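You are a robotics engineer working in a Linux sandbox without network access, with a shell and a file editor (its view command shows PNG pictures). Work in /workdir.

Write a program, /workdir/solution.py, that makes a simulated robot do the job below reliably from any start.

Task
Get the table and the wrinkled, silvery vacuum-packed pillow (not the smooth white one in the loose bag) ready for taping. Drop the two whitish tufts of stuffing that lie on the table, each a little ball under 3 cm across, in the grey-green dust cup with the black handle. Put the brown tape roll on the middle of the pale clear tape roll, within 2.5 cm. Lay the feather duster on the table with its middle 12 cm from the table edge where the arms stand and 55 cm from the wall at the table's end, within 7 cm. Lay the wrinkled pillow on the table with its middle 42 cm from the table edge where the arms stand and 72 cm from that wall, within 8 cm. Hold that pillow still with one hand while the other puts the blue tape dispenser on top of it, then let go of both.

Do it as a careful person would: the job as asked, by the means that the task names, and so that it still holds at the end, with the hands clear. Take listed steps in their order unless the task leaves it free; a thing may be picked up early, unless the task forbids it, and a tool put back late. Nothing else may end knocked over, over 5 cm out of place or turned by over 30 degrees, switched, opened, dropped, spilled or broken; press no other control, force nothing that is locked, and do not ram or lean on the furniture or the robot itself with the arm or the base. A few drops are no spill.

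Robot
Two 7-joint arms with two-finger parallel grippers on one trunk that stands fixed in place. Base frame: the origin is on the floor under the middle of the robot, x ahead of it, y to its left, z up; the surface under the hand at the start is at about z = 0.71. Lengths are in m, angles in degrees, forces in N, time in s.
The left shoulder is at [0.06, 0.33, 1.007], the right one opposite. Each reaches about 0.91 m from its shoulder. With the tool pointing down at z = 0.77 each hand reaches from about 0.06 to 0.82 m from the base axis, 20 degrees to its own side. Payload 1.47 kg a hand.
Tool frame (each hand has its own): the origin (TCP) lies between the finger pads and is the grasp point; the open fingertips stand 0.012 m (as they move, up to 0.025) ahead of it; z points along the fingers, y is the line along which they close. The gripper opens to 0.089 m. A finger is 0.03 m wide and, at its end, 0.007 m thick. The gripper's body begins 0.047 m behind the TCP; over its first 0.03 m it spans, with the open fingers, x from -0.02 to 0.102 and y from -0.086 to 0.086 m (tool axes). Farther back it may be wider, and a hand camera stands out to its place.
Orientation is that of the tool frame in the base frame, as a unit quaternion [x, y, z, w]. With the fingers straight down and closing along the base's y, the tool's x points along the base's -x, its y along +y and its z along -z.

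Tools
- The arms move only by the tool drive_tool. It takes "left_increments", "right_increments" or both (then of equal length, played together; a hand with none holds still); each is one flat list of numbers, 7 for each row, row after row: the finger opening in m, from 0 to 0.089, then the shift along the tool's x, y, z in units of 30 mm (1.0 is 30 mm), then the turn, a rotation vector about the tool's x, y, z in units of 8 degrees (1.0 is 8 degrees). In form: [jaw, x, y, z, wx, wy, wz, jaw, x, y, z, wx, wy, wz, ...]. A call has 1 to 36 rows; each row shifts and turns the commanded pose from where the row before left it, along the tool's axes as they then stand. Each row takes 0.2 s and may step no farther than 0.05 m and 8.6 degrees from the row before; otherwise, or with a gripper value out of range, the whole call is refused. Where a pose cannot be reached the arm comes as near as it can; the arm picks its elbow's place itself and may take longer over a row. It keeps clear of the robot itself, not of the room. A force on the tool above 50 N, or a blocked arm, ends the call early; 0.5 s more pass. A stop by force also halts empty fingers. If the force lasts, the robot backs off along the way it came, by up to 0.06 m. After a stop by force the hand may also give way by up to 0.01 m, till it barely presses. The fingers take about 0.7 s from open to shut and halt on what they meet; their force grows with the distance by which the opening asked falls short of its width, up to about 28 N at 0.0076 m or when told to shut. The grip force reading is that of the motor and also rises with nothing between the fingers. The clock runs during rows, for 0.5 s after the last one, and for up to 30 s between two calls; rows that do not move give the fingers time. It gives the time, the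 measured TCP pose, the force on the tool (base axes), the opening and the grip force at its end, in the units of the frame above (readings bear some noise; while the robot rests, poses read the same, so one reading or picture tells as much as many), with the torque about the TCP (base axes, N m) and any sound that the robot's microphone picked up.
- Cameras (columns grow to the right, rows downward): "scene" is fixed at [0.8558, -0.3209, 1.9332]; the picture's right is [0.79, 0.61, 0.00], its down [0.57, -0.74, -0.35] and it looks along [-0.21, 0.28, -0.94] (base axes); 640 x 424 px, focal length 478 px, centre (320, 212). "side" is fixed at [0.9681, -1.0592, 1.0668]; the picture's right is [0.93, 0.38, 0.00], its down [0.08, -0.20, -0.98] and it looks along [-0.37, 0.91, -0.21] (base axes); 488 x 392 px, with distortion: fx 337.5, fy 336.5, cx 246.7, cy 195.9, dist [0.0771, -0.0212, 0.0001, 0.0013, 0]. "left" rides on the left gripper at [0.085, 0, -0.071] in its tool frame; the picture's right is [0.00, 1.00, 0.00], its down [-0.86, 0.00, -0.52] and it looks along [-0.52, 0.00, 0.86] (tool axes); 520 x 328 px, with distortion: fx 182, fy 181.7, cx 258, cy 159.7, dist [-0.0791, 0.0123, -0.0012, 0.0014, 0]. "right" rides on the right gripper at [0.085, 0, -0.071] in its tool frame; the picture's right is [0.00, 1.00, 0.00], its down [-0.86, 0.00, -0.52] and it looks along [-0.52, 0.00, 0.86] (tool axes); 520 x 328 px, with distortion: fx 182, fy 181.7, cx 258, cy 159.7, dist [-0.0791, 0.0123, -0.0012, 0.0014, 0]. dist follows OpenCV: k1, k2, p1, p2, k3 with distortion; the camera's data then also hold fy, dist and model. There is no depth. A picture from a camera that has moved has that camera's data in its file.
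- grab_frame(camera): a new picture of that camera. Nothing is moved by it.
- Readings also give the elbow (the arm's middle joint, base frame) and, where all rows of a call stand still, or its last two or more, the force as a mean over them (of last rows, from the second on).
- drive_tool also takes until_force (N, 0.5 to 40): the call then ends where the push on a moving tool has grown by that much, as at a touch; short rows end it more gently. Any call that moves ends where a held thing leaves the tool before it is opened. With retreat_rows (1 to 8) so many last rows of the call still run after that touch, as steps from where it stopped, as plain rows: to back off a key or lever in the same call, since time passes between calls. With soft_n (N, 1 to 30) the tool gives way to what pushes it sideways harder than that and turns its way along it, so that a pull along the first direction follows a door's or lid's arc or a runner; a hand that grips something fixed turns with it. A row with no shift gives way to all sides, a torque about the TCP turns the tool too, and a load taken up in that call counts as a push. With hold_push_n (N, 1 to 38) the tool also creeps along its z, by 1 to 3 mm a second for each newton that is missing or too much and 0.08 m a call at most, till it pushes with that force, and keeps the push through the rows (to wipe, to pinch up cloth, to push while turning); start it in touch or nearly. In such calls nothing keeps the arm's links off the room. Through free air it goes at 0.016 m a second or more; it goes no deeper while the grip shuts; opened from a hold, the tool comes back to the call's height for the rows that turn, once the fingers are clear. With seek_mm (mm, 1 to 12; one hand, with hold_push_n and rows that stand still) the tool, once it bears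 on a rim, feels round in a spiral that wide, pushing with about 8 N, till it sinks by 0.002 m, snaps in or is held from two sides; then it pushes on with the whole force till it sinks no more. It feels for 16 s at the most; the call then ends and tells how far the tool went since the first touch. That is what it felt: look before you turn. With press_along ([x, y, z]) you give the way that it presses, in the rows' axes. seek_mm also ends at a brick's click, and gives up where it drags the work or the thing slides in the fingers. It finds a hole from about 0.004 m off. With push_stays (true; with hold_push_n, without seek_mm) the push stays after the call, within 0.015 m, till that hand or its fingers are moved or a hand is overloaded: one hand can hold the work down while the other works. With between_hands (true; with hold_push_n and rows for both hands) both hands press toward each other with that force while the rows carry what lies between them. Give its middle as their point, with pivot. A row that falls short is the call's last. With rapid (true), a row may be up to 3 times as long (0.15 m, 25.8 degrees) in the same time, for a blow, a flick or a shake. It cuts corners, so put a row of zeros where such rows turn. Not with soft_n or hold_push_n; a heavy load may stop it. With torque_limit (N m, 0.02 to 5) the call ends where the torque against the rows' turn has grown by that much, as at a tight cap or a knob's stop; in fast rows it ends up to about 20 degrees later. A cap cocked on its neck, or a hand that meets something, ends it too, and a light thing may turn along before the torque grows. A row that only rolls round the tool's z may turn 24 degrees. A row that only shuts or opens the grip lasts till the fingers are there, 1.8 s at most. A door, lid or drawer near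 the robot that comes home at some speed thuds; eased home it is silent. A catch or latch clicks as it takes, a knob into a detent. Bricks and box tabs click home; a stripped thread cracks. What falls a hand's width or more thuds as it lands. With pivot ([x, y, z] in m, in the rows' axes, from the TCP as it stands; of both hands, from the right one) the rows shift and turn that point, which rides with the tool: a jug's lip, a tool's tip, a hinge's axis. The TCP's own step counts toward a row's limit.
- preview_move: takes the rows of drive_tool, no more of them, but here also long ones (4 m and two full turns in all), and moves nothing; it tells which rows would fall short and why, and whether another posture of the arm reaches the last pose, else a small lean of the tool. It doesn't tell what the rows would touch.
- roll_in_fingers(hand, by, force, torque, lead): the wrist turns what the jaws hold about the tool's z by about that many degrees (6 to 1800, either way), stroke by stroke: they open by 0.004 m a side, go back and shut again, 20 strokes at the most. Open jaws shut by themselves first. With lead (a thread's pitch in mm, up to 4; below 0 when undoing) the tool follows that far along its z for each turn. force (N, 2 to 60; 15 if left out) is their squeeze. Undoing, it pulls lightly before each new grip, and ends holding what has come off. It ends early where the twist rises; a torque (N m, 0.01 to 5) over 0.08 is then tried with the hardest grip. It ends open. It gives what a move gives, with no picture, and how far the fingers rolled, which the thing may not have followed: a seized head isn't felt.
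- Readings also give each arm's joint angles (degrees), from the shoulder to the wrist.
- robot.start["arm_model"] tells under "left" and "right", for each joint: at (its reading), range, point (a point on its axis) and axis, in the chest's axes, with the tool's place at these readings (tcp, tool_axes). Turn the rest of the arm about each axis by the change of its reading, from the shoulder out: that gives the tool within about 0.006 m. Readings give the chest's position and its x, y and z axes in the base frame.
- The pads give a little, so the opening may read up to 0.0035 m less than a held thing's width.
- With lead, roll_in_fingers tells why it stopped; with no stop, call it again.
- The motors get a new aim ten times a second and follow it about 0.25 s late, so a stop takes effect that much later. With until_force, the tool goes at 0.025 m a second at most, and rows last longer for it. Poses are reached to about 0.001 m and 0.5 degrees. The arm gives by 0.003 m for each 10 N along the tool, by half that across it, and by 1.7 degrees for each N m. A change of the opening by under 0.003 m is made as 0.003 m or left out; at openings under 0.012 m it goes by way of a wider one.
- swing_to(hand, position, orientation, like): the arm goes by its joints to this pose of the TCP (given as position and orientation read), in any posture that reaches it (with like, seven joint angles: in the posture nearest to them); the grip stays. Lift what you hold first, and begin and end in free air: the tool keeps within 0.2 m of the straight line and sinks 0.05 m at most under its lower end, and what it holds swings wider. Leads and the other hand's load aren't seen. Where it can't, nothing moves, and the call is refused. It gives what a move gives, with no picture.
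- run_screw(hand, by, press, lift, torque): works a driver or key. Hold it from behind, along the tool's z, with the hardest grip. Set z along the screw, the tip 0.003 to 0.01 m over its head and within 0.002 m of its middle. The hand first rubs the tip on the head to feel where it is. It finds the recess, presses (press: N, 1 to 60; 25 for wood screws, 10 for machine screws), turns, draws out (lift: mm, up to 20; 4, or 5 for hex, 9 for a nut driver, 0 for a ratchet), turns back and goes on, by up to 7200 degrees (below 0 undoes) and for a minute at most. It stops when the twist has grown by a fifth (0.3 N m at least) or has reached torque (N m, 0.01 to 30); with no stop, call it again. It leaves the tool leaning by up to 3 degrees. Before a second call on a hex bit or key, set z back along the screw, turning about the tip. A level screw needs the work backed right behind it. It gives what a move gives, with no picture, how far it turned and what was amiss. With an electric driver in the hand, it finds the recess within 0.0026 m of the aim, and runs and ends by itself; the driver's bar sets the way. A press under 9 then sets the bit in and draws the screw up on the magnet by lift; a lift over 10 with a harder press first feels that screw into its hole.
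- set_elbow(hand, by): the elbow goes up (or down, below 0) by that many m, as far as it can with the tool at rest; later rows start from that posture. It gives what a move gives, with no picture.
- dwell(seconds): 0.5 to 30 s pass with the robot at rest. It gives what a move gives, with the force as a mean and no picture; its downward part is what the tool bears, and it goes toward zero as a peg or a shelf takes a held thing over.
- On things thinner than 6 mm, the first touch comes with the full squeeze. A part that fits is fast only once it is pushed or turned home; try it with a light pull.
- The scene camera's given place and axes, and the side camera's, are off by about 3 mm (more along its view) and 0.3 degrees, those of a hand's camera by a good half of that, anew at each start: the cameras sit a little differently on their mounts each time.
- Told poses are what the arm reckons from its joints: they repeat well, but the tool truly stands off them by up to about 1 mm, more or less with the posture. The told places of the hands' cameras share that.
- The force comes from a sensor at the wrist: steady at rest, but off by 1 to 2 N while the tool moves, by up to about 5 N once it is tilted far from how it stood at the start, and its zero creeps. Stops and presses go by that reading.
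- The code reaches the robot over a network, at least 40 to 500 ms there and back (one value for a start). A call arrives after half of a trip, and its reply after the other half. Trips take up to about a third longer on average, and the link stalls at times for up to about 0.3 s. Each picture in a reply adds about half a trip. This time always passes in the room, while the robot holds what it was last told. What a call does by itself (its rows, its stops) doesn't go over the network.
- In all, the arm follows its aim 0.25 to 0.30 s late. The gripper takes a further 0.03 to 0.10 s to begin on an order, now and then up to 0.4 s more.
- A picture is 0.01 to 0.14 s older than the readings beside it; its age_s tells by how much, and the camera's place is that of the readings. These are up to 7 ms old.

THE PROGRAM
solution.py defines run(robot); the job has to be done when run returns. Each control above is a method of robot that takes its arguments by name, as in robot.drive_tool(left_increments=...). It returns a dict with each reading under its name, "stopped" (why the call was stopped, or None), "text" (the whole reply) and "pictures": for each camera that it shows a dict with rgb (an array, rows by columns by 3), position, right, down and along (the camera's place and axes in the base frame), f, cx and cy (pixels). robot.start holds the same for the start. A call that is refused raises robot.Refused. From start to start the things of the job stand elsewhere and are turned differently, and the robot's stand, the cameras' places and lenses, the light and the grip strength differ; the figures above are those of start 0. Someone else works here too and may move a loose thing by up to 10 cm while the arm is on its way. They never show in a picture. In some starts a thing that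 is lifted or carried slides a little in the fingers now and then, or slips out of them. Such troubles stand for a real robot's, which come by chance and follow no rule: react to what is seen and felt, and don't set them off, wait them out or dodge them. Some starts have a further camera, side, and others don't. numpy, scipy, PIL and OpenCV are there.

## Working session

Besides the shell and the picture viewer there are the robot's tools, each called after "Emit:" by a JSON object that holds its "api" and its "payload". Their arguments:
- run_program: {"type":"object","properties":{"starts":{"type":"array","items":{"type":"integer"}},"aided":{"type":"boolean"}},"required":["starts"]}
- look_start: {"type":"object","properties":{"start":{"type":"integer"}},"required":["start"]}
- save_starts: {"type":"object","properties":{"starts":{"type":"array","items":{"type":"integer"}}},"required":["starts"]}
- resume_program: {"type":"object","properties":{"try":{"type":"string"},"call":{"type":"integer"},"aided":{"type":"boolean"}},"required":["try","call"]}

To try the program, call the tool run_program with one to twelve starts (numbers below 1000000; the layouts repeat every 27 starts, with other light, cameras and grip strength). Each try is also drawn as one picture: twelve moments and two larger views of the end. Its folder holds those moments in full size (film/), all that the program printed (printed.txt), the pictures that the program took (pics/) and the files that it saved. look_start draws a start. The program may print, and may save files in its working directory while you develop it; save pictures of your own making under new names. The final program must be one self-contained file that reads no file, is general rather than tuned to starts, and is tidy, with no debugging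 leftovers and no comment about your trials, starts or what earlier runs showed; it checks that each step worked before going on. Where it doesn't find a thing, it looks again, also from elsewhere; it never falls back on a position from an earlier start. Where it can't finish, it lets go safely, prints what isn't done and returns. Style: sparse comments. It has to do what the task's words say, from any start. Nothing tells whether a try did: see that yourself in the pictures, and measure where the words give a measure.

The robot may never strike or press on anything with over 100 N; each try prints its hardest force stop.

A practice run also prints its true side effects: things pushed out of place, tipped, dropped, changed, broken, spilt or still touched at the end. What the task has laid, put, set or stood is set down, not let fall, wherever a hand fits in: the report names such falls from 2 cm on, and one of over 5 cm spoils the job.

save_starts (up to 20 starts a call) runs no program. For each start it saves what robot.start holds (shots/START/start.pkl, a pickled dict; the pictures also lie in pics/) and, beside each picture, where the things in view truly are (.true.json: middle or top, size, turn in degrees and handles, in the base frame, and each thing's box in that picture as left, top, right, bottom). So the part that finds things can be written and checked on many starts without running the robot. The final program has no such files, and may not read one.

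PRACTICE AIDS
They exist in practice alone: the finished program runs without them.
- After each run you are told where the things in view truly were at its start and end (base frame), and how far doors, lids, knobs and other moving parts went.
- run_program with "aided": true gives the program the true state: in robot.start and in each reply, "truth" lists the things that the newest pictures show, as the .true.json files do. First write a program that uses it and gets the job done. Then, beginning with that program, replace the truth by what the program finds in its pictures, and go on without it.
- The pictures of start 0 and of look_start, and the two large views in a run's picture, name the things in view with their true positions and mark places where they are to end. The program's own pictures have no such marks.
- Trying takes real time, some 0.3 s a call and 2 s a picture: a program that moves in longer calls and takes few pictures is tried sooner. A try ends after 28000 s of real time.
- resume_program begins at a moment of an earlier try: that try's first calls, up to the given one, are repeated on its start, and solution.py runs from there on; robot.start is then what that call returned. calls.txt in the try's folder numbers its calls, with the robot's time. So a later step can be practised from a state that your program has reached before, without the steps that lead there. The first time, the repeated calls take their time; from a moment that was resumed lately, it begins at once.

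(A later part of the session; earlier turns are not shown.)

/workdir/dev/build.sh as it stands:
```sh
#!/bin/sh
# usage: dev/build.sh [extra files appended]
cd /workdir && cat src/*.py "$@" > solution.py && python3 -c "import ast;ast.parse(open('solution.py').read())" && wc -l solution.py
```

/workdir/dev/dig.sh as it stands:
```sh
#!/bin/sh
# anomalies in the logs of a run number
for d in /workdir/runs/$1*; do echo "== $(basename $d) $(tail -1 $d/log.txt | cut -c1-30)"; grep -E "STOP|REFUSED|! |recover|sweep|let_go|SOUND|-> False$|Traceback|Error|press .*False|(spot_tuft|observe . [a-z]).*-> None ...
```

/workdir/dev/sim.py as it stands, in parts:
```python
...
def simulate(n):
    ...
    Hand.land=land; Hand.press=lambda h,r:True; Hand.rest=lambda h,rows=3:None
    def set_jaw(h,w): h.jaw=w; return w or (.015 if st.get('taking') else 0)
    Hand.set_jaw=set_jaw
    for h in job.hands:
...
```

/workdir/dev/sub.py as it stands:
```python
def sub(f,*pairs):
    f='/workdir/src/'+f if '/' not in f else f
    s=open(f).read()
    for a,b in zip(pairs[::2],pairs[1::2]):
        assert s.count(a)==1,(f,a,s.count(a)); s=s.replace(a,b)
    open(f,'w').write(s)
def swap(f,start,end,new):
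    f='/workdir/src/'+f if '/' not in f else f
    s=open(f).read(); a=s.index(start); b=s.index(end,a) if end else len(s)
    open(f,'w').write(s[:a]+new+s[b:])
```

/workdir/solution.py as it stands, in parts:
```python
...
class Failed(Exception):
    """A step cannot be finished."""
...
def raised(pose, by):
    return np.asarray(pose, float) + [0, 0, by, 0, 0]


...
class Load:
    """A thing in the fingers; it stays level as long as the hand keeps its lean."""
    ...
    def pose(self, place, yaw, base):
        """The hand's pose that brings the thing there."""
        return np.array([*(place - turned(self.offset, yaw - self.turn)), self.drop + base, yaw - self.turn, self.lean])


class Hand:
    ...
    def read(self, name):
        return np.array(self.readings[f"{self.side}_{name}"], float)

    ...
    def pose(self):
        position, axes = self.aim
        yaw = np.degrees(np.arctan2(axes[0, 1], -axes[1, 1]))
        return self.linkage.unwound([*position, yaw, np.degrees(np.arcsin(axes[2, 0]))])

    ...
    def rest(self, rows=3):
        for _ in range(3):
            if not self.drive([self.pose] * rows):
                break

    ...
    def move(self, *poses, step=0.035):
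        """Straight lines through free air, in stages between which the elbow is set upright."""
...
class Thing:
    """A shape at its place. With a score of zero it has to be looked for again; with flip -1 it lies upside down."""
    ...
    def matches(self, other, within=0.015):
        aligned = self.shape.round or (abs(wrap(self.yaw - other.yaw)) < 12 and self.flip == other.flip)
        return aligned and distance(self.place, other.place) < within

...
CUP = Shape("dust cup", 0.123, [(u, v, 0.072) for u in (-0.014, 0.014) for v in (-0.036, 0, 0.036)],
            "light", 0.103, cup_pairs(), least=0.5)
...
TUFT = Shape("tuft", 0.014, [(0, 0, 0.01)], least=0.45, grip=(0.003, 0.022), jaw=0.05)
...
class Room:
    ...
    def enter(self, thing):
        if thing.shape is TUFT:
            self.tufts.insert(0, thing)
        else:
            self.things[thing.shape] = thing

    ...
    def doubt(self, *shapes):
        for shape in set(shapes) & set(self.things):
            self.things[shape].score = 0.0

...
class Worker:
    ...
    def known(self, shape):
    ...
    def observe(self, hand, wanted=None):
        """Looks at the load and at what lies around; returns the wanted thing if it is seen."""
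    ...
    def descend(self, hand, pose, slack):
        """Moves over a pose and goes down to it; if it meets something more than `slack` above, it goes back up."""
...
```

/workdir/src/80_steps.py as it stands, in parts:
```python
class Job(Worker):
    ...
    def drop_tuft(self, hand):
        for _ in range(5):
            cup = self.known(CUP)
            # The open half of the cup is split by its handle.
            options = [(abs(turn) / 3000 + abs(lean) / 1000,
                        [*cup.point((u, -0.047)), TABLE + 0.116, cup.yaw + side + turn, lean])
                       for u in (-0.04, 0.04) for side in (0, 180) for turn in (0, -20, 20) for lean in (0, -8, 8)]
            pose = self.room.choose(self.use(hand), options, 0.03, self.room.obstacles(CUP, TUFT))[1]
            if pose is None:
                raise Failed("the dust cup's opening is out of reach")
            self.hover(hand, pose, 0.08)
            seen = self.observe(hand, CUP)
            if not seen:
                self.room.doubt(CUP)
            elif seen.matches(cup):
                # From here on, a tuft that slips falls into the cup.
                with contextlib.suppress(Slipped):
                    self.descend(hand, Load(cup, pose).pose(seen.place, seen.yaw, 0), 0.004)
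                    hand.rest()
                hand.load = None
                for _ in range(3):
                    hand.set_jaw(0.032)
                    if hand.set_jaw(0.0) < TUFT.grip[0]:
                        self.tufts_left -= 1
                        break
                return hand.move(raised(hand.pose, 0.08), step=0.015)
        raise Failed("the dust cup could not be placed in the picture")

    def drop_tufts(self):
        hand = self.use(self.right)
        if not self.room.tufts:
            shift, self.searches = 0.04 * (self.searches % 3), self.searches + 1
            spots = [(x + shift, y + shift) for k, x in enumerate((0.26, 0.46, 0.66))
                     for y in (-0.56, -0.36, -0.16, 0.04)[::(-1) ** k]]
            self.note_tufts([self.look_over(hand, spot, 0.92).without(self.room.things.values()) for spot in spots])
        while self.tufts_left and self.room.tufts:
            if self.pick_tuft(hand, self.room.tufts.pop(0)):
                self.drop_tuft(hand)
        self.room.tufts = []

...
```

```bash
cd /workdir && cp solution.py keep/v4_trace.py; dev/dig.sh 030 150 | grep -v -E "check_around|sweep|recover None"; grep -E "cup" runs/030_start62/log.txt | cut -c1-150; sed -n '/> stack_rolls/,/> lay_duster/p' runs/030_start63/log.txt | cut -c1-170
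```

```text
== 030_start59  533.7 #322 cpu 26
 324.6 #187  STOP drive_tool stopped in row 3 (right hand): the held thing left the tool; the commanded pose is now the measured one
== 030_start60  564.7 #308 cpu 23
 173.9 #92    SOUND ['heard: thud']
== 030_start61  490.3 #262 cpu 21
 317.8 #166  STOP drive_tool stopped in row 3 (right hand): the held thing left the tool; the commanded pose is now the measured one
== 030_start62  462.0 #289 cpu 22
== 030_start63  470.1 #290 cpu 20
== 030_start64  506.4 #312 cpu 22
== 030_start65  519.7 #311 cpu 21
 140.0 #84    SOUND ['heard: thud']
== 030_start69  515.2 #273 cpu 21
 126.0 #71    SOUND ['heard: thud']
== 030_start71  501.4 #286 cpu 22
== 030_start73  544.1 #301 cpu 23
== 030_start74  481.3 #303 cpu 23
== 030_start76  469.3 #291 cpu 23
  60.9 #52 survey <cup 0.378,-0.444 y-60 b0.000 s0.75> <brown 0.516,0.532 y0 b0.000 s0.86> <dispenser 0.465,0.371 y-48 b0.000 s0.93> <pale 0.260,0.424
  99.8 #67   observe R dust cup -> <cup 0.460,-0.423 y-58 b0.000 s0.96> held <tuft 0.437,-0.481 y-107 b0.170 s1.00>
 140.4 #84   observe R dust cup -> <cup 0.459,-0.423 y-57 b0.000 s0.94> held <tuft 0.442,-0.482 y-118 b0.171 s1.00>
 145.1 #86 > stack_rolls 
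 145.1 #86  > pick L brown roll
 151.4 #90   observe L brown roll -> <brown 0.510,0.419 y0 b0.000 s0.76>
 151.4 #90   check_around . L -> False
 151.4 #90   > take L <brown 0.510,0.419 y0 b0.000 s0.76> [0.499 0.461 0.748 15 0.000]
 157.2 #92    sink L 0.748 -> False z0.7480 F0.3 w0.0417
 159.0 #93    set_jaw L 0.000 -> 0.018 z0.7480 F0.3 w0.0175
 166.6 #98  observe L pale roll -> <pale 0.282,0.458 y0 b0.000 s0.92> held <brown 0.244,0.451 y0 b0.073 s1.00>
 168.5 #99  > put L [0.266 0.489 0.796 15 0.000]
 170.4 #101   sink L 0.816 -> False z0.8160 F-1.4 w0.0175
 174.4 #103    sink L 0.782 2.500 0.003 -> True z0.7967 F1.1 w0.0175
 176.8 #105    sink L 0.782 2.500 0.003 -> True z0.7966 F0.9 w0.0175
 178.1 #106   land L 0.782 2.500 -> True z0.7966 F-0.3 w0.0175
 179.8 #107   set_jaw L 0.042 -> 0.042 z0.7966 F0.2 w0.0421
 185.9 #113 locate brown roll -> <brown 0.278,0.449 y0 b0.048 s0.88>
 185.9 #113 > lay_duster 
```

```bash
cd /workdir && cat > /tmp/e.py <<'E'
exec(open('dev/sub.py').read())
swap('80_steps.py','''                # From here on, a tuft that slips''','''    def drop_tufts(self):''','''                return self.release_tuft(hand, seen, Load(cup, pose).pose(seen.place, seen.yaw, 0))
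        raise Failed("the dust cup could not be placed in the picture")

    def release_tuft(self, hand, cup, pose):
        """Lets go below the rim; that counts if the fingers are then empty and the cup is still under them."""
        # From here on, a tuft that slips falls into the cup.
        with contextlib.suppress(Slipped):
            self.descend(hand, pose, 0.004)
            hand.rest()
        hand.load = None
        for _ in range(3):
            hand.set_jaw(0.032)
            if hand.set_jaw(0.0) < TUFT.grip[0]:
                break
        hand.move(raised(pose, 0.08), step=0.015)
        if not self.observe(hand, CUP):
            self.room.doubt(CUP)
        if hand.width < TUFT.grip[0] and self.known(CUP).matches(cup, 0.025):
            self.tufts_left -= 1
        else:
            self.room.enter(Thing(TUFT, pose[:2]))

''')
s=open('dev/sim.py').read()
s=s.replace("def set_jaw(h,w): h.jaw=w; return w or (.015 if st.get('taking') else 0)","def set_jaw(h,w):\n        h.jaw=w; R[h.side+'_gripper_width']=w or (.015 if st.get('taking') else 0); return h.width")
open('dev/sim.py','w').write(s)
E
python3 /tmp/e.py && dev/build.sh && (timeout 570 python3 dev/sim.py 0 14 > /tmp/sim_a.txt 2>&1 & timeout 570 python3 dev/sim.py 14 27 > /tmp/sim_b.txt 2>&1; wait); cat /tmp/sim_a.txt /tmp/sim_b.txt | cut -c1-200; awk 'length>120{print FILENAME": "FNR": "length}' solution.py; grep -n -E "#|print|open\(|truth" solution.py | cut -c1-170; sed -n '/    def drop_tuft(/,/    def rolls_stacked/p' solution.py
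```

```text
1612 solution.py
elbow 0.166 swings 30.0 looks 42.0 {'tuft': array([0.174, 0.174]), 'roll': array([0.085, 0.091]), 'dispenser': array([0.121, 0.127]), 'duster': array([0.121, 0.148])}
elbow 0.161 swings 37.0 looks 43.0 {'tuft': array([0.174, 0.174]), 'roll': array([0.085, 0.091]), 'duster': array([0.121, 0.121]), 'dispenser': array([0.121, 0.124])}
14:LEEWAY = 0.1  # how far someone may have moved a thing since it was last seen
383:# Each channel is scaled so that a clear step in it is about 1.
571:        """Its footprint as rows of x, y, radius and height of the top."""
630:            # A side wall that faces the camera hides the outline there.
776:        # A glint, unlike a tuft, has a bright halo.
779:        # Against the lamp's glare a tuft does not stand out, so such views have no say there.
972:        # This part of the hub is away from the brake lever and the blade.
976:        # A steep lean reaches far, but leaves few ways to set the duster down near the robot.
1099:        # The other rolls have pale parts too.
1219:            # Only fingertips that touch the table get below a tuft's middle.
1339:            # Seen from right above, a tuft is clear of the lamps' reflections.
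1359:            # The open half of the cup is split by its handle.
1376:        # From here on, a tuft that slips falls into the cup.
1532:            # Drawn by a point ahead of its middle, the pillow follows without turning.
1584:                print(f"Trouble: {trouble}")
1610:            print(f"Trouble: {trouble}")
1612:        print(f"Not done: {name}")
    def drop_tuft(self, hand):
        for _ in range(5):
            cup = self.known(CUP)
            # The open half of the cup is split by its handle.
            options = [(abs(turn) / 3000 + abs(lean) / 1000,
                        [*cup.point((u, -0.047)), TABLE + 0.116, cup.yaw + side + turn, lean])
                       for u in (-0.04, 0.04) for side in (0, 180) for turn in (0, -20, 20) for lean in (0, -8, 8)]
            pose = self.room.choose(self.use(hand), options, 0.03, self.room.obstacles(CUP, TUFT))[1]
            if pose is None:
                raise Failed("the dust cup's opening is out of reach")
            self.hover(hand, pose, 0.08)
            seen = self.observe(hand, CUP)
            if not seen:
                self.room.doubt(CUP)
            elif seen.matches(cup):
                return self.release_tuft(hand, seen, Load(cup, pose).pose(seen.place, seen.yaw, 0))
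        raise Failed("the dust cup could not be placed in the picture")

    def release_tuft(self, hand, cup, pose):
        """Lets go below the rim; that counts if the fingers are then empty and the cup is still under them."""
        # From here on, a tuft that slips falls into the cup.
        with contextlib.suppress(Slipped):
            self.descend(hand, pose, 0.004)
            hand.rest()
        hand.load = None
        for _ in range(3):
            hand.set_jaw(0.032)
            if hand.set_jaw(0.0) < TUFT.grip[0]:
                break
        hand.move(raised(pose, 0.08), step=0.015)
        if not self.observe(hand, CUP):
            self.room.doubt(CUP)
        if hand.width < TUFT.grip[0] and self.known(CUP).matches(cup, 0.025):
            self.tufts_left -= 1
        else:
            self.room.enter(Thing(TUFT, pose[:2]))

    def drop_tufts(self):
        hand = self.use(self.right)
        if not self.room.tufts:
            shift, self.searches = 0.04 * (self.searches % 3), self.searches + 1
            spots = [(x + shift, y + shift) for k, x in enumerate((0.26, 0.46, 0.66))
                     for y in (-0.56, -0.36, -0.16, 0.04)[::(-1) ** k]]
            self.note_tufts([self.look_over(hand, spot, 0.92).without(self.room.things.values()) for spot in spots])
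        while self.tufts_left and self.room.tufts:
            if self.pick_tuft(hand, self.room.tufts.pop(0)):
                self.drop_tuft(hand)
        self.room.tufts = []

    def rolls_stacked(self):
```

```bash
cd /workdir && cp solution.py keep/v5_clean.py && md5sum solution.py
```

```text
dee2a35bcdf9d0ea1f48a4bf7f906cc4  solution.py
```

Emit:
{"api": "run_program", "payload": {"starts": [67,68,75,80,81,82,83,84,93,70,77,78]}}

```text
start 67: the program ran to its end; ended at 469 s after 297 calls; force stops 0; side effects: none; picture: runs/031_start67/film.png
truly, at the start (base frame, m): stuffing tuft middle [0.499, -0.337, 0.715], turned 129.0 degrees; dust cup middle [0.322, -0.282, 0.771], turned 90.0 degrees; stuffing tuft middle [0.46, -0.382, 0.715], turned 54.0 degrees; packing tape roll middle [0.481, 0.496, 0.734], turned 106.0 degrees; packing tape roll middle [0.42, 0.351, 0.734], turned 10.0 degrees; feather duster middle [0.93, 0.386, 0.727], turned -170.0 degrees; packing table back strip top [0.315, -0.25, 0.71], turned 90.0 degrees; vacuum-packed pillow middle [0.82, -0.059, 0.74]; packing table middle [0.64, -0.207, 0.355], turned 90.0 degrees; tape dispenser middle [0.624, 0.292, 0.74], turned -145.0 degrees; shipping label middle [0.5, 0.14, 0.71], turned -98.0 degrees; packing tape roll middle [0.604, 0.317, 0.74], turned to 0.0 degrees (shut 0.0, open 360.0); tape brake middle [0.634, 0.343, 0.74], turned to -0.0 degrees (shut 0.0, open 2.0)
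truly, at the end (base frame, m): stuffing tuft middle [0.392, -0.245, 0.719], turned -31.0 degrees; dust cup middle [0.322, -0.282, 0.771], turned 90.0 degrees; packing tape roll middle [0.421, 0.357, 0.782], turned 102.0 degrees; packing tape roll middle [0.42, 0.351, 0.734], turned 10.0 degrees; feather duster middle [0.301, 0.042, 0.727], turned 82.0 degrees; packing table back strip top [0.315, -0.25, 0.71], turned 90.0 degrees; vacuum-packed pillow middle [0.6, -0.124, 0.74]; packing table middle [0.64, -0.207, 0.355], turned 90.0 degrees; tape dispenser middle [0.605, -0.101, 0.802], turned -166.0 degrees; shipping label middle [0.5, 0.14, 0.71], turned -98.0 degrees
truly, parts that move: packing tape roll turns from 0 (shut) to 360 (open) degrees: 0 at the start, 0 to 0 on the way, 0 at the end; tape brake turns from 0 (shut) to 2 (open) degrees: -0 at the start, -0 to -0 on the way, -0 at the end; packing tape roll turns from 0 (shut) to 360 (open) degrees: 1.4 at the start, 1.4 to 1.4 on the way, 1.4 at the end; packing tape roll turns from 0 (shut) to 360 (open) degrees: 1.4 at the start, 1.4 to 1.4 on the way, 1.4 at the end; packing tape roll turns from 0 (shut) to 360 (open) degrees: 1.5 at the start, 1.5 to 1.5 on the way, 1.5 at the end; packing tape roll turns from 0 (shut) to 360 (open) degrees: 1.5 at the start, 1.5 to 1.5 on the way, 1.5 at the end; packing tape roll turns from 0 (shut) to 360 (open) degrees: 1.5 at the start, 1.5 to 1.5 on the way, 1.5 at the end; packing tape roll turns from 0 (shut) to 360 (open) degrees: 1.5 at the start, 1.5 to 1.6 on the way, 1.6 at the end

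start 68: the program ran to its end; ended at 867 s after 596 calls; force stops 0; side effects: none; picture: runs/031_start68/film.png
truly, at the start (base frame, m): stuffing tuft middle [0.403, -0.047, 0.715], turned 96.0 degrees; dust cup middle [0.412, -0.313, 0.771], turned -6.0 degrees; stuffing tuft middle [0.539, -0.299, 0.715], turned 73.0 degrees; packing tape roll middle [0.455, 0.532, 0.734], turned 102.0 degrees; packing tape roll middle [0.268, 0.504, 0.734], turned -84.0 degrees; feather duster middle [0.93, 0.486, 0.727], turned -170.0 degrees; packing table back strip top [0.315, -0.15, 0.71], turned 90.0 degrees; vacuum-packed pillow middle [0.82, 0.041, 0.74]; packing table middle [0.64, -0.107, 0.355], turned 90.0 degrees; tape dispenser middle [0.564, 0.387, 0.74], turned -75.0 degrees; packing tape roll middle [0.533, 0.377, 0.74], turned to 0.0 degrees (shut 0.0, open 360.0); tape brake middle [0.519, 0.414, 0.74], turned to -0.0 degrees (shut 0.0, open 2.0); shipping label middle [0.5, 0.24, 0.71], turned -98.0 degrees
truly, at the end (base frame, m): stuffing tuft middle [0.465, -0.297, 0.721], turned 91.0 degrees; dust cup middle [0.439, -0.269, 0.771], turned -6.0 degrees; stuffing tuft middle [0.539, -0.299, 0.715], turned 73.0 degrees; packing tape roll middle [0.268, 0.504, 0.782], turned 105.0 degrees; packing tape roll middle [0.268, 0.504, 0.734], turned -84.0 degrees; feather duster middle [0.302, 0.14, 0.727], turned 81.0 degrees; packing table back strip top [0.315, -0.15, 0.71], turned 90.0 degrees; vacuum-packed pillow middle [0.636, -0.007, 0.74]; packing table middle [0.64, -0.107, 0.355], turned 90.0 degrees; tape dispenser middle [0.636, 0.02, 0.803], turned -160.0 degrees; shipping label middle [0.5, 0.24, 0.71], turned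 -98.0 degrees; packing tape roll middle [0.623, 0.05, 0.803], turned to 12.0 degrees (shut 0.0, open 360.0); tape brake middle [0.659, 0.067, 0.804], turned to -0.0 degrees (shut 0.0, open 2.0)
truly, parts that move: packing tape roll turns from 0 (shut) to 360 (open) degrees: 0 at the start, 0 to 0 on the way, 0 at the end; tape brake turns from 0 (shut) to 2 (open) degrees: -0 at the start, -0 to -0 on the way, -0 at the end; packing tape roll turns from 0 (shut) to 360 (open) degrees: 0.3 at the start, 0.3 to 0.3 on the way, 0.3 at the end; packing tape roll turns from 0 (shut) to 360 (open) degrees: 0.4 at the start, 0.4 to 0.4 on the way, 0.4 at the end; packing tape roll turns from 0 (shut) to 360 (open) degrees: 10 at the start, 10 to 11.1 on the way, 11.1 at the end; packing tape roll turns from 0 (shut) to 360 (open) degrees: 12.2 at the start, 12.2 to 12.2 on the way, 12.2 at the end; packing tape roll turns from 0 (shut) to 360 (open) degrees: 12.2 at the start, 12.2 to 12.2 on the way, 12.2 at the end; packing tape roll turns from 0 (shut) to 360 (open) degrees: 12.2 at the start, 12.2 to 12.2 on the way, 12.2 at the end
Not done: both tufts in the dust cup

start 75: the program ran to its end; ended at 571 s after 321 calls; force stops 0; side effects: none; picture: runs/031_start75/film.png
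truly, at the start (base frame, m): stuffing tuft middle [0.465, -0.03, 0.715], turned -122.0 degrees; dust cup middle [0.379, -0.33, 0.771], turned -40.0 degrees; stuffing tuft middle [0.483, -0.094, 0.715], turned 131.0 degrees; packing tape roll middle [0.602, 0.433, 0.734], turned 34.0 degrees; packing tape roll middle [0.283, 0.486, 0.734], turned 94.0 degrees; feather duster middle [0.93, 0.436, 0.727], turned -170.0 degrees; packing table back strip top [0.315, -0.2, 0.71], turned 90.0 degrees; vacuum-packed pillow middle [0.82, -0.009, 0.74]; packing table middle [0.64, -0.157, 0.355], turned 90.0 degrees; tape dispenser middle [0.346, 0.319, 0.74], turned 9.0 degrees; packing tape roll middle [0.353, 0.287, 0.74], turned to 0.0 degrees (shut 0.0, open 360.0); tape brake middle [0.315, 0.277, 0.74], turned to -0.0 degrees (shut 0.0, open 2.0); shipping label middle [0.5, 0.19, 0.71], turned -98.0 degrees
truly, at the end (base frame, m): stuffing tuft middle [0.38, -0.407, 0.719], turned 162.0 degrees; dust cup middle [0.379, -0.33, 0.771], turned -40.0 degrees; stuffing tuft middle [0.38, -0.386, 0.719], turned 118.0 degrees; packing tape roll middle [0.276, 0.495, 0.782], turned 28.0 degrees; packing tape roll middle [0.283, 0.486, 0.734], turned 94.0 degrees; feather duster middle [0.303, 0.089, 0.727], turned 82.0 degrees; packing table back strip top [0.315, -0.2, 0.71], turned 90.0 degrees; vacuum-packed pillow middle [0.591, -0.067, 0.74]; packing table middle [0.64, -0.157, 0.355], turned 90.0 degrees; tape dispenser middle [0.59, -0.043, 0.802], turned -156.0 degrees; shipping label middle [0.5, 0.19, 0.71], turned -98.0 degrees
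truly, parts that move: packing tape roll turns from 0 (shut) to 360 (open) degrees: 0 at the start, 0 to 0 on the way, 0 at the end; tape brake turns from 0 (shut) to 2 (open) degrees: -0 at the start, -0 to -0 on the way, -0 at the end; packing tape roll turns from 0 (shut) to 360 (open) degrees: 0.1 at the start, 0.1 to 0.1 on the way, 0.1 at the end; packing tape roll turns from 0 (shut) to 360 (open) degrees: 0.1 at the start, 0.1 to 0.1 on the way, 0.1 at the end; packing tape roll turns from 0 (shut) to 360 (open) degrees: 3 at the start, 3 to 3 on the way, 3 at the end; packing tape roll turns from 0 (shut) to 360 (open) degrees: 3 at the start, 3 to 3 on the way, 3 at the end; packing tape roll turns from 0 (shut) to 360 (open) degrees: 3 at the start, 3 to 3 on the way, 3 at the end; packing tape roll turns from 0 (shut) to 360 (open) degrees: 3 at the start, 3 to 3 on the way, 3 at the end

start 80: the program ran to its end; ended at 582 s after 324 calls; force stops 0; side effects: none; picture: runs/031_start80/film.png
truly, at the start (base frame, m): stuffing tuft middle [0.669, -0.358, 0.715], turned -126.0 degrees; dust cup middle [0.361, -0.414, 0.771], turned -144.0 degrees; stuffing tuft middle [0.461, -0.238, 0.715], turned -83.0 degrees; packing tape roll middle [0.597, 0.359, 0.734], turned 6.0 degrees; packing tape roll middle [0.337, 0.444, 0.734], turned 106.0 degrees; feather duster middle [0.93, 0.386, 0.727], turned -170.0 degrees; packing table back strip top [0.315, -0.25, 0.71], turned 90.0 degrees; vacuum-packed pillow middle [0.82, -0.059, 0.74]; packing table middle [0.64, -0.207, 0.355], turned 90.0 degrees; tape dispenser middle [0.381, 0.121, 0.74], turned 124.0 degrees; packing tape roll middle [0.407, 0.141, 0.74], turned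 to 0.0 degrees (shut 0.0, open 360.0); tape brake middle [0.432, 0.111, 0.74], turned to -0.0 degrees (shut 0.0, open 2.0); shipping label middle [0.5, 0.14, 0.71], turned -98.0 degrees
truly, at the end (base frame, m): stuffing tuft middle [0.334, -0.333, 0.719], turned -133.0 degrees; dust cup middle [0.361, -0.414, 0.771], turned -144.0 degrees; stuffing tuft middle [0.356, -0.369, 0.719], turned 145.0 degrees; packing tape roll middle [0.337, 0.447, 0.782], turned 7.0 degrees; packing tape roll middle [0.337, 0.444, 0.734], turned 106.0 degrees; feather duster middle [0.304, 0.039, 0.727], turned 82.0 degrees; packing table back strip top [0.315, -0.25, 0.71], turned 90.0 degrees; vacuum-packed pillow middle [0.607, -0.104, 0.74]; packing table middle [0.64, -0.207, 0.355], turned 90.0 degrees; tape dispenser middle [0.605, -0.079, 0.803], turned 124.0 degrees; shipping label middle [0.5, 0.14, 0.71], turned -98.0 degrees
truly, parts that move: packing tape roll turns from 0 (shut) to 360 (open) degrees: 0 at the start, 0 to 0 on the way, 0 at the end; tape brake turns from 0 (shut) to 2 (open) degrees: -0 at the start, -0 to -0 on the way, -0 at the end; packing tape roll turns from 0 (shut) to 360 (open) degrees: 0.3 at the start, 0.3 to 0.3 on the way, 0.3 at the end; packing tape roll turns from 0 (shut) to 360 (open) degrees: 0.3 at the start, 0.3 to 0.3 on the way, 0.3 at the end; packing tape roll turns from 0 (shut) to 360 (open) degrees: 0.2 at the start, 0.2 to 0.2 on the way, 0.2 at the end; packing tape roll turns from 0 (shut) to 360 (open) degrees: 0.2 at the start, 0.2 to 0.2 on the way, 0.2 at the end; packing tape roll turns from 0 (shut) to 360 (open) degrees: 0.2 at the start, 0.2 to 0.2 on the way, 0.2 at the end; packing tape roll turns from 0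 (shut) to 360 (open) degrees: 0.2 at the start, 0.2 to 0.2 on the way, 0.2 at the end
Trouble: the left arm does not get there: stopped in row 6 (left hand): the arm was blocked (forearm on something outside); the commanded pose is now the measured one

start 81: the program ran to its end; ended at 467 s after 282 calls; force stops 0; side effects: none; picture: runs/031_start81/film.png
truly, at the start (base frame, m): stuffing tuft middle [0.405, -0.268, 0.715], turned 31.0 degrees; dust cup middle [0.353, -0.454, 0.771], turned 63.0 degrees; stuffing tuft middle [0.658, -0.406, 0.715], turned -114.0 degrees; packing tape roll middle [0.55, 0.468, 0.734], turned 0.0 degrees; packing tape roll middle [0.322, 0.398, 0.734], turned -9.0 degrees; feather duster middle [0.93, 0.386, 0.727], turned -170.0 degrees; packing table back strip top [0.315, -0.25, 0.71], turned 90.0 degrees; vacuum-packed pillow middle [0.82, -0.059, 0.74]; packing table middle [0.64, -0.207, 0.355], turned 90.0 degrees; tape dispenser middle [0.38, 0.118, 0.74], turned 42.0 degrees; packing tape roll middle [0.403, 0.095, 0.74], turned to 0.0 degrees (shut 0.0, open 360.0); tape brake middle [0.377, 0.066, 0.74], turned to -0.0 degrees (shut 0.0, open 2.0); shipping label middle [0.5, 0.14, 0.71], turned -98.0 degrees
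truly, at the end (base frame, m): stuffing tuft middle [0.388, -0.418, 0.719], turned 37.0 degrees; dust cup middle [0.353, -0.454, 0.771], turned 63.0 degrees; stuffing tuft middle [0.422, -0.456, 0.719], turned -139.0 degrees; packing tape roll middle [0.321, 0.401, 0.782], turned -2.0 degrees; packing tape roll middle [0.322, 0.398, 0.734], turned -9.0 degrees; feather duster middle [0.299, 0.045, 0.727], turned 80.0 degrees; packing table back strip top [0.315, -0.25, 0.71], turned 90.0 degrees; vacuum-packed pillow middle [0.599, -0.121, 0.74]; packing table middle [0.64, -0.207, 0.355], turned 90.0 degrees; tape dispenser middle [0.599, -0.094, 0.802], turned 137.0 degrees; shipping label middle [0.5, 0.14, 0.71], turned -98.0 degrees
truly, parts that move: packing tape roll turns from 0 (shut) to 360 (open) degrees: 0 at the start, 0 to 0 on the way, 0 at the end; tape brake turns from 0 (shut) to 2 (open) degrees: -0 at the start, -0 to -0 on the way, -0 at the end; packing tape roll turns from 0 (shut) to 360 (open) degrees: -0.2 at the start, -0.2 to -0.2 on the way, -0.2 at the end; packing tape roll turns from 0 (shut) to 360 (open) degrees: -0.2 at the start, -0.2 to -0.2 on the way, -0.2 at the end; packing tape roll turns from 0 (shut) to 360 (open) degrees: -0.3 at the start, -0.3 to -0.3 on the way, -0.3 at the end; packing tape roll turns from 0 (shut) to 360 (open) degrees: -0.3 at the start, -0.3 to -0.3 on the way, -0.3 at the end; packing tape roll turns from 0 (shut) to 360 (open) degrees: -0.3 at the start, -0.3 to -0.3 on the way, -0.3 at the end; packing tape roll turns from 0 (shut) to 360 (open) degrees: -0.3 at the start, -0.3 to -0.3 on the way, -0.3 at the end

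start 82: the program ran to its end; ended at 461 s after 268 calls; force stops 0; side effects: none; picture: runs/031_start82/film.png
truly, at the start (base frame, m): stuffing tuft middle [0.512, -0.275, 0.715], turned -57.0 degrees; dust cup middle [0.274, -0.541, 0.771], turned 85.0 degrees; stuffing tuft middle [0.499, -0.061, 0.715], turned -117.0 degrees; packing tape roll middle [0.635, 0.406, 0.734], turned 82.0 degrees; packing tape roll middle [0.294, 0.457, 0.734], turned 112.0 degrees; feather duster middle [0.93, 0.486, 0.727], turned -170.0 degrees; packing table back strip top [0.315, -0.15, 0.71], turned 90.0 degrees; vacuum-packed pillow middle [0.82, 0.041, 0.74]; packing table middle [0.64, -0.107, 0.355], turned 90.0 degrees; tape dispenser middle [0.512, 0.465, 0.74], turned 7.0 degrees; tape brake middle [0.48, 0.424, 0.74], turned to -0.0 degrees (shut 0.0, open 2.0)
truly, at the end (base frame, m): stuffing tuft middle [0.317, -0.569, 0.719], turned 160.0 degrees; dust cup middle [0.274, -0.541, 0.771], turned 85.0 degrees; stuffing tuft middle [0.326, -0.583, 0.718], turned 40.0 degrees; packing tape roll middle [0.296, 0.459, 0.782], turned 95.0 degrees; packing tape roll middle [0.294, 0.457, 0.734], turned 112.0 degrees; feather duster middle [0.305, 0.144, 0.727], turned 83.0 degrees; packing table back strip top [0.315, -0.15, 0.71], turned 90.0 degrees; vacuum-packed pillow middle [0.597, -0.021, 0.74]; packing table middle [0.64, -0.107, 0.355], turned 90.0 degrees; tape dispenser middle [0.597, 0.005, 0.803], turned -160.0 degrees; shipping label middle [0.5, 0.24, 0.71], turned -98.0 degrees; packing tape roll middle [0.584, 0.034, 0.803], turned to 1.0 degrees (shut 0.0, open 360.0); tape brake middle [0.619, 0.052, 0.804], turned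 to -0.0 degrees (shut 0.0, open 2.0)
truly, parts that move: tape brake turns from 0 (shut) to 2 (open) degrees: -0 at the start, -0 to -0 on the way, -0 at the end; packing tape roll turns from 0 (shut) to 360 (open) degrees: 0 at the start, 0 to 0 on the way, 0 at the end; packing tape roll turns from 0 (shut) to 360 (open) degrees: 1 at the start, 1 to 1 on the way, 1 at the end; packing tape roll turns from 0 (shut) to 360 (open) degrees: 1 at the start, 1 to 1 on the way, 1 at the end; packing tape roll turns from 0 (shut) to 360 (open) degrees: 1.1 at the start, 1.1 to 1.1 on the way, 1.1 at the end; packing tape roll turns from 0 (shut) to 360 (open) degrees: 1 at the start, 1 to 1 on the way, 1 at the end; packing tape roll turns from 0 (shut) to 360 (open) degrees: 1.1 at the start, 1.1 to 1.1 on the way, 1.1 at the end; packing tape roll turns from 0 (shut) to 360 (open) degrees: 1.1 at the start, 1.1 to 1.1 on the way, 1.1 at the end

start 83: the program ran to its end; ended at 448 s after 283 calls; force stops 0; side effects: none; picture: runs/031_start83/film.png
truly, at the start (base frame, m): stuffing tuft middle [0.496, -0.052, 0.715], turned 4.0 degrees; dust cup middle [0.324, -0.497, 0.771], turned -172.0 degrees; stuffing tuft middle [0.684, -0.226, 0.715], turned -58.0 degrees; packing tape roll middle [0.352, 0.631, 0.734], turned -107.0 degrees; packing tape roll middle [0.284, 0.494, 0.734], turned -90.0 degrees; feather duster middle [0.93, 0.486, 0.727], turned -170.0 degrees; packing table back strip top [0.315, -0.15, 0.71], turned 90.0 degrees; vacuum-packed pillow middle [0.82, 0.041, 0.74]; packing table middle [0.64, -0.107, 0.355], turned 90.0 degrees; tape dispenser middle [0.567, 0.374, 0.74], turned -144.0 degrees
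truly, at the end (base frame, m): stuffing tuft middle [0.345, -0.461, 0.721], turned -39.0 degrees; dust cup middle [0.324, -0.497, 0.771], turned -172.0 degrees; stuffing tuft middle [0.377, -0.452, 0.718], turned 98.0 degrees; packing tape roll middle [0.287, 0.496, 0.782], turned -105.0 degrees; packing tape roll middle [0.284, 0.494, 0.734], turned -90.0 degrees; feather duster middle [0.301, 0.149, 0.727], turned 81.0 degrees; packing table back strip top [0.315, -0.15, 0.71], turned 90.0 degrees; vacuum-packed pillow middle [0.592, -0.006, 0.74]; packing table middle [0.64, -0.107, 0.355], turned 90.0 degrees; tape dispenser middle [0.588, 0.013, 0.802], turned -170.0 degrees; shipping label middle [0.5, 0.24, 0.71], turned -98.0 degrees; packing tape roll middle [0.58, 0.044, 0.803], turned to -0.2 degrees (shut 0.0, open 360.0); tape brake middle [0.618, 0.055, 0.803], turned to -0.0 degrees (shut 0.0, open 2.0)
truly, parts that move: packing tape roll turns from 0 (shut) to 360 (open) degrees: 0 at the start, 0 to 0 on the way, 0 at the end; tape brake turns from 0 (shut) to 2 (open) degrees: -0 at the start, -0 to -0 on the way, -0 at the end; packing tape roll turns from 0 (shut) to 360 (open) degrees: -0.2 at the start, -0.2 to -0.2 on the way, -0.2 at the end; packing tape roll turns from 0 (shut) to 360 (open) degrees: -0.2 at the start, -0.2 to -0.2 on the way, -0.2 at the end; packing tape roll turns from 0 (shut) to 360 (open) degrees: -0.2 at the start, -0.2 to -0.2 on the way, -0.2 at the end; packing tape roll turns from 0 (shut) to 360 (open) degrees: -0.2 at the start, -0.2 to -0.2 on the way, -0.2 at the end; packing tape roll turns from 0 (shut) to 360 (open) degrees: -0.2 at the start, -0.2 to -0.1 on the way, -0.1 at the end; packing tape roll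 turns from 0 (shut) to 360 (open) degrees: -0.1 at the start, -0.1 to -0.1 on the way, -0.1 at the end

start 84: the program ran to its end; ended at 549 s after 316 calls; force stops 0; side effects: none; picture: runs/031_start84/film.png
truly, at the start (base frame, m): stuffing tuft middle [0.278, -0.195, 0.715], turned 171.0 degrees; dust cup middle [0.397, -0.374, 0.771], turned 97.0 degrees; stuffing tuft middle [0.622, -0.466, 0.715], turned 19.0 degrees; packing tape roll middle [0.559, 0.509, 0.734], turned 30.0 degrees; packing tape roll middle [0.346, 0.502, 0.734], turned -56.0 degrees; feather duster middle [0.93, 0.486, 0.727], turned -170.0 degrees; packing table back strip top [0.315, -0.15, 0.71], turned 90.0 degrees; vacuum-packed pillow middle [0.82, 0.041, 0.74]; packing table middle [0.64, -0.107, 0.355], turned 90.0 degrees; tape dispenser middle [0.323, 0.337, 0.74], turned -131.0 degrees; tape brake middle [0.319, 0.389, 0.74], turned to -0.0 degrees (shut 0.0, open 2.0); packing tape roll middle [0.297, 0.357, 0.74], turned to 0.0 degrees (shut 0.0, open 360.0)
truly, at the end (base frame, m): stuffing tuft middle [0.442, -0.427, 0.719], turned 65.0 degrees; dust cup middle [0.397, -0.374, 0.771], turned 97.0 degrees; stuffing tuft middle [0.464, -0.416, 0.719], turned -18.0 degrees; packing tape roll middle [0.347, 0.502, 0.782], turned 28.0 degrees; packing tape roll middle [0.346, 0.502, 0.734], turned -56.0 degrees; feather duster middle [0.301, 0.148, 0.727], turned 79.0 degrees; packing table back strip top [0.315, -0.15, 0.71], turned 90.0 degrees; vacuum-packed pillow middle [0.591, -0.021, 0.74]; packing table middle [0.64, -0.107, 0.355], turned 90.0 degrees; tape dispenser middle [0.59, 0.003, 0.802], turned -159.0 degrees;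 shipping label middle [0.5, 0.24, 0.71], turned -98.0 degrees; packing tape roll middle [0.576, 0.032, 0.803], turned to 0.7 degrees (shut 0.0, open 360.0); tape brake middle [0.612, 0.05, 0.804], turned to -0.0 degrees (shut 0.0, open 2.0)
truly, parts that move: tape brake turns from 0 (shut) to 2 (open) degrees: -0 at the start, -0 to -0 on the way, -0 at the end; packing tape roll turns from 0 (shut) to 360 (open) degrees: 0 at the start, 0 to 0 on the way, 0 at the end; packing tape roll turns from 0 (shut) to 360 (open) degrees: 0.2 at the start, 0.2 to 0.2 on the way, 0.2 at the end; packing tape roll turns from 0 (shut) to 360 (open) degrees: 0.2 at the start, 0.2 to 0.2 on the way, 0.2 at the end; packing tape roll turns from 0 (shut) to 360 (open) degrees: 0.8 at the start, 0.8 to 0.8 on the way, 0.8 at the end; packing tape roll turns from 0 (shut) to 360 (open) degrees: 0.8 at the start, 0.8 to 0.8 on the way, 0.8 at the end; packing tape roll turns from 0 (shut) to 360 (open) degrees: 0.8 at the start, 0.8 to 0.8 on the way, 0.8 at the end; packing tape roll turns from 0 (shut) to 360 (open) degrees: 0.8 at the start, 0.8 to 0.8 on the way, 0.8 at the end

start 93: the program ran to its end; ended at 420 s after 262 calls; force stops 0; side effects: none; picture: runs/031_start93/film.png
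truly, at the start (base frame, m): stuffing tuft middle [0.504, -0.148, 0.715], turned -113.0 degrees; dust cup middle [0.401, -0.383, 0.771], turned 67.0 degrees; stuffing tuft middle [0.425, -0.143, 0.715], turned -150.0 degrees; packing tape roll middle [0.534, 0.525, 0.734], turned 22.0 degrees; packing tape roll middle [0.295, 0.554, 0.734], turned -37.0 degrees; feather duster middle [0.93, 0.486, 0.727], turned -170.0 degrees; packing table back strip top [0.315, -0.15, 0.71], turned 90.0 degrees; vacuum-packed pillow middle [0.82, 0.041, 0.74]; packing table middle [0.64, -0.107, 0.355], turned 90.0 degrees; tape dispenser middle [0.344, 0.387, 0.74], turned -48.0 degrees; packing tape roll middle [0.321, 0.364, 0.74], turned to 0.0 degrees (shut 0.0, open 360.0); tape brake middle [0.291, 0.39, 0.74], turned to -0.0 degrees (shut 0.0, open 2.0)
truly, at the end (base frame, m): stuffing tuft middle [0.459, -0.398, 0.72], turned 84.0 degrees; dust cup middle [0.401, -0.383, 0.771], turned 67.0 degrees; stuffing tuft middle [0.464, -0.385, 0.721], turned 13.0 degrees; packing tape roll middle [0.296, 0.555, 0.782], turned 18.0 degrees; packing tape roll middle [0.295, 0.554, 0.734], turned -37.0 degrees; feather duster middle [0.329, 0.158, 0.727], turned -119.0 degrees; packing table back strip top [0.315, -0.15, 0.71], turned 90.0 degrees; vacuum-packed pillow middle [0.593, -0.016, 0.74]; packing table middle [0.64, -0.107, 0.355], turned 90.0 degrees; tape dispenser middle [0.597, -0.004, 0.802], turned -138.0 degrees; shipping label middle [0.5, 0.24, 0.71], turned -98.0 degrees; tape brake middle [0.6, 0.048, 0.803], turned to -0.0 degrees (shut 0.0, open 2.0); packing tape roll middle [0.574, 0.018, 0.802], turned to 0.4 degrees (shut 0.0, open 360.0)
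truly, parts that move: packing tape roll turns from 0 (shut) to 360 (open) degrees: 0 at the start, 0 to 0 on the way, 0 at the end; tape brake turns from 0 (shut) to 2 (open) degrees: -0 at the start, -0 to -0 on the way, -0 at the end; packing tape roll turns from 0 (shut) to 360 (open) degrees: 0.1 at the start, 0.1 to 0.1 on the way, 0.1 at the end; packing tape roll turns from 0 (shut) to 360 (open) degrees: 0.2 at the start, 0.2 to 0.2 on the way, 0.2 at the end; packing tape roll turns from 0 (shut) to 360 (open) degrees: 0.5 at the start, 0.5 to 0.5 on the way, 0.5 at the end; packing tape roll turns from 0 (shut) to 360 (open) degrees: 0.5 at the start, 0.5 to 0.5 on the way, 0.5 at the end; packing tape roll turns from 0 (shut) to 360 (open) degrees: 0.5 at the start, 0.5 to 0.5 on the way, 0.5 at the end; packing tape roll turns from 0 (shut) to 360 (open) degrees: 0.5 at the start, 0.5 to 0.5 on the way, 0.5 at the end

start 70: the program ran to its end; ended at 479 s after 288 calls; force stops 0; side effects: none; picture: runs/031_start70/film.png
truly, at the start (base frame, m): stuffing tuft middle [0.408, -0.137, 0.715], turned 51.0 degrees; dust cup middle [0.307, -0.355, 0.771], turned 4.0 degrees; stuffing tuft middle [0.311, -0.198, 0.715], turned 5.0 degrees; packing tape roll middle [0.496, 0.631, 0.734], turned 34.0 degrees; packing tape roll middle [0.291, 0.474, 0.734], turned 34.0 degrees; feather duster middle [0.93, 0.486, 0.727], turned -170.0 degrees; packing table back strip top [0.315, -0.15, 0.71], turned 90.0 degrees; vacuum-packed pillow middle [0.82, 0.041, 0.74]; packing table middle [0.64, -0.107, 0.355], turned 90.0 degrees; tape dispenser middle [0.613, 0.411, 0.74], turned -154.0 degrees; shipping label middle [0.5,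 0.24, 0.71], turned -98.0 degrees; packing tape roll middle [0.597, 0.439, 0.74], turned to 0.0 degrees (shut 0.0, open 360.0)
truly, at the end (base frame, m): stuffing tuft middle [0.36, -0.399, 0.719], turned 81.0 degrees; dust cup middle [0.307, -0.355, 0.771], turned 4.0 degrees; stuffing tuft middle [0.342, -0.412, 0.718], turned 77.0 degrees; packing tape roll middle [0.29, 0.472, 0.782], turned 60.0 degrees; packing tape roll middle [0.291, 0.474, 0.734], turned 34.0 degrees; feather duster middle [0.301, 0.141, 0.727], turned 79.0 degrees; packing table back strip top [0.315, -0.15, 0.71], turned 90.0 degrees; vacuum-packed pillow middle [0.596, -0.028, 0.74]; packing table middle [0.64, -0.107, 0.355], turned 90.0 degrees; tape dispenser middle [0.594, 0.002, 0.803], turned -154.0 degrees; shipping label middle [0.5, 0.24, 0.71], turned -98.0 degrees; packing tape roll middle [0.579, 0.03, 0.802], turned to 0.1 degrees (shut 0.0, open 360.0); tape brake middle [0.612, 0.051, 0.803], turned to -0.0 degrees (shut 0.0, open 2.0)
truly, parts that move: packing tape roll turns from 0 (shut) to 360 (open) degrees: 0 at the start, 0 to 0 on the way, 0 at the end; tape brake turns from 0 (shut) to 2 (open) degrees: -0 at the start, -0 to -0 on the way, -0 at the end; packing tape roll turns from 0 (shut) to 360 (open) degrees: 0 at the start, 0 to 0 on the way, 0 at the end; packing tape roll turns from 0 (shut) to 360 (open) degrees: 0 at the start, 0 to 0 on the way, 0 at the end; packing tape roll turns from 0 (shut) to 360 (open) degrees: 0 at the start, 0 to 0 on the way, 0 at the end; packing tape roll turns from 0 (shut) to 360 (open) degrees: 0.1 at the start, 0.1 to 0.1 on the way, 0.1 at the end; packing tape roll turns from 0 (shut) to 360 (open) degrees: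 0.1 at the start, 0.1 to 0.1 on the way, 0.1 at the end; packing tape roll turns from 0 (shut) to 360 (open) degrees: 0.1 at the start, 0.1 to 0.1 on the way, 0.1 at the end

start 77: the program ran to its end; ended at 575 s after 347 calls; force stops 0; side effects: none; picture: runs/031_start77/film.png
truly, at the start (base frame, m): stuffing tuft middle [0.28, -0.167, 0.715], turned 59.0 degrees; dust cup middle [0.427, -0.352, 0.771], turned 75.0 degrees; stuffing tuft middle [0.681, -0.497, 0.715], turned -20.0 degrees; packing tape roll middle [0.617, 0.458, 0.734], turned 34.0 degrees; packing tape roll middle [0.287, 0.433, 0.734], turned 58.0 degrees; feather duster middle [0.93, 0.436, 0.727], turned -170.0 degrees; packing table back strip top [0.315, -0.2, 0.71], turned 90.0 degrees; vacuum-packed pillow middle [0.82, -0.009, 0.74]; packing table middle [0.64, -0.157, 0.355], turned 90.0 degrees; tape dispenser middle [0.372, 0.262, 0.74], turned 110.0 degrees; tape brake middle [0.419, 0.24, 0.74], turned to -0.0 degrees (shut 0.0, open 2.0); packing tape roll middle [0.402, 0.275, 0.74], turned to 0.0 degrees (shut 0.0, open 360.0); shipping label middle [0.5, 0.19, 0.71], turned -98.0 degrees
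truly, at the end (base frame, m): stuffing tuft middle [0.495, -0.318, 0.719], turned 163.0 degrees; dust cup middle [0.427, -0.352, 0.771], turned 75.0 degrees; stuffing tuft middle [0.475, -0.319, 0.719], turned 133.0 degrees; packing tape roll middle [0.285, 0.435, 0.782], turned 47.0 degrees; packing tape roll middle [0.287, 0.433, 0.734], turned 58.0 degrees; feather duster middle [0.302, 0.093, 0.727], turned 81.0 degrees; packing table back strip top [0.315, -0.2, 0.71], turned 90.0 degrees; vacuum-packed pillow middle [0.623, -0.049, 0.74]; packing table middle [0.64, -0.157, 0.355], turned 90.0 degrees; tape dispenser middle [0.619, -0.03, 0.802], turned 111.0 degrees; shipping label middle [0.5, 0.19, 0.71], turned -98.0 degrees
truly, parts that move: tape brake turns from 0 (shut) to 2 (open) degrees: -0 at the start, -0 to -0 on the way, -0 at the end; packing tape roll turns from 0 (shut) to 360 (open) degrees: 0 at the start, 0 to 0 on the way, 0 at the end; packing tape roll turns from 0 (shut) to 360 (open) degrees: 0 at the start, 0 to 0 on the way, 0 at the end; packing tape roll turns from 0 (shut) to 360 (open) degrees: -0 at the start, -0 to -0 on the way, -0 at the end; packing tape roll turns from 0 (shut) to 360 (open) degrees: -0.2 at the start, -0.2 to -0.2 on the way, -0.2 at the end; packing tape roll turns from 0 (shut) to 360 (open) degrees: -0.2 at the start, -0.2 to -0.2 on the way, -0.2 at the end; packing tape roll turns from 0 (shut) to 360 (open) degrees: -0.2 at the start, -0.2 to -0.2 on the way, -0.2 at the end; packing tape roll turns from 0 (shut) to 360 (open) degrees: -0.2 at the start, -0.2 to -0.2 on the way, -0.2 at the end

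start 78: the program ran to its end; ended at 482 s after 304 calls; force stops 0; side effects: none; picture: runs/031_start78/film.png
truly, at the start (base frame, m): stuffing tuft middle [0.32, -0.166, 0.715], turned -123.0 degrees; dust cup middle [0.402, -0.419, 0.771], turned 18.0 degrees; stuffing tuft middle [0.469, -0.242, 0.715], turned 73.0 degrees; packing tape roll middle [0.464, 0.342, 0.734], turned 107.0 degrees; packing tape roll middle [0.303, 0.447, 0.734], turned -22.0 degrees; feather duster middle [0.93, 0.386, 0.727], turned -170.0 degrees; packing table back strip top [0.315, -0.25, 0.71], turned 90.0 degrees; vacuum-packed pillow middle [0.82, -0.059, 0.74]; packing table middle [0.64, -0.207, 0.355], turned 90.0 degrees; tape dispenser middle [0.625, 0.179, 0.74], turned -54.0 degrees; tape brake middle [0.574, 0.187, 0.74], turned to -0.0 degrees (shut 0.0, open 2.0); shipping label middle [0.5, 0.14, 0.71], turned -98.0 degrees
truly, at the end (base frame, m): stuffing tuft middle [0.47, -0.448, 0.719], turned -75.0 degrees; dust cup middle [0.402, -0.419, 0.771], turned 18.0 degrees; stuffing tuft middle [0.45, -0.431, 0.72], turned 26.0 degrees; packing tape roll middle [0.299, 0.448, 0.782], turned 124.0 degrees; packing tape roll middle [0.303, 0.447, 0.734], turned -22.0 degrees; feather duster middle [0.299, 0.049, 0.727], turned 81.0 degrees; packing table back strip top [0.315, -0.25, 0.71], turned 90.0 degrees; vacuum-packed pillow middle [0.599, -0.115, 0.74]; packing table middle [0.64, -0.207, 0.355], turned 90.0 degrees; tape dispenser middle [0.594, -0.095, 0.802], turned -167.0 degrees; shipping label middle [0.5, 0.14, 0.71], turned -98.0 degrees
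truly, parts that move: tape brake turns from 0 (shut) to 2 (open) degrees: -0 at the start, -0 to -0 on the way, -0 at the end; packing tape roll turns from 0 (shut) to 360 (open) degrees: 0 at the start, 0 to 0 on the way, 0 at the end; packing tape roll turns from 0 (shut) to 360 (open) degrees: 0.2 at the start, 0.2 to 0.2 on the way, 0.2 at the end; packing tape roll turns from 0 (shut) to 360 (open) degrees: 0.2 at the start, 0.2 to 0.2 on the way, 0.2 at the end; packing tape roll turns from 0 (shut) to 360 (open) degrees: 0.4 at the start, 0.4 to 0.4 on the way, 0.4 at the end; packing tape roll turns from 0 (shut) to 360 (open) degrees: 0.4 at the start, 0.4 to 0.4 on the way, 0.4 at the end; packing tape roll turns from 0 (shut) to 360 (open) degrees: 0.4 at the start, 0.4 to 0.4 on the way, 0.4 at the end; packing tape roll turns from 0 (shut) to 360 (open) degrees: 0.4 at the start, 0.4 to 0.4 on the way, 0.4 at the end
```

```bash
cd /workdir; ls runs/031_start80 runs/031_start80/film; grep -n -i -B8 -A5 "block" runs/031_start80/calls.txt | cut -c1-220 | head -50; head -5 runs/031_start80/calls.txt | cut -c1-200
```

```text
runs/031_start80:
calls.txt
film
film.png
pics
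printed.txt
solution.py

runs/031_start80/film:
00_0s.png
01_23s.png
02_46s.png
03_70s.png
04_104s.png
05_139s.png
06_192s.png
07_245s.png
08_310s.png
09_386s.png
10_476s.png
11_582s.png
1 1.5 s drive_tool
2 3.1 s swing_to
3 5.3 s drive_tool
4 9.2 s swing_to
5 10.3 s drive_tool
```

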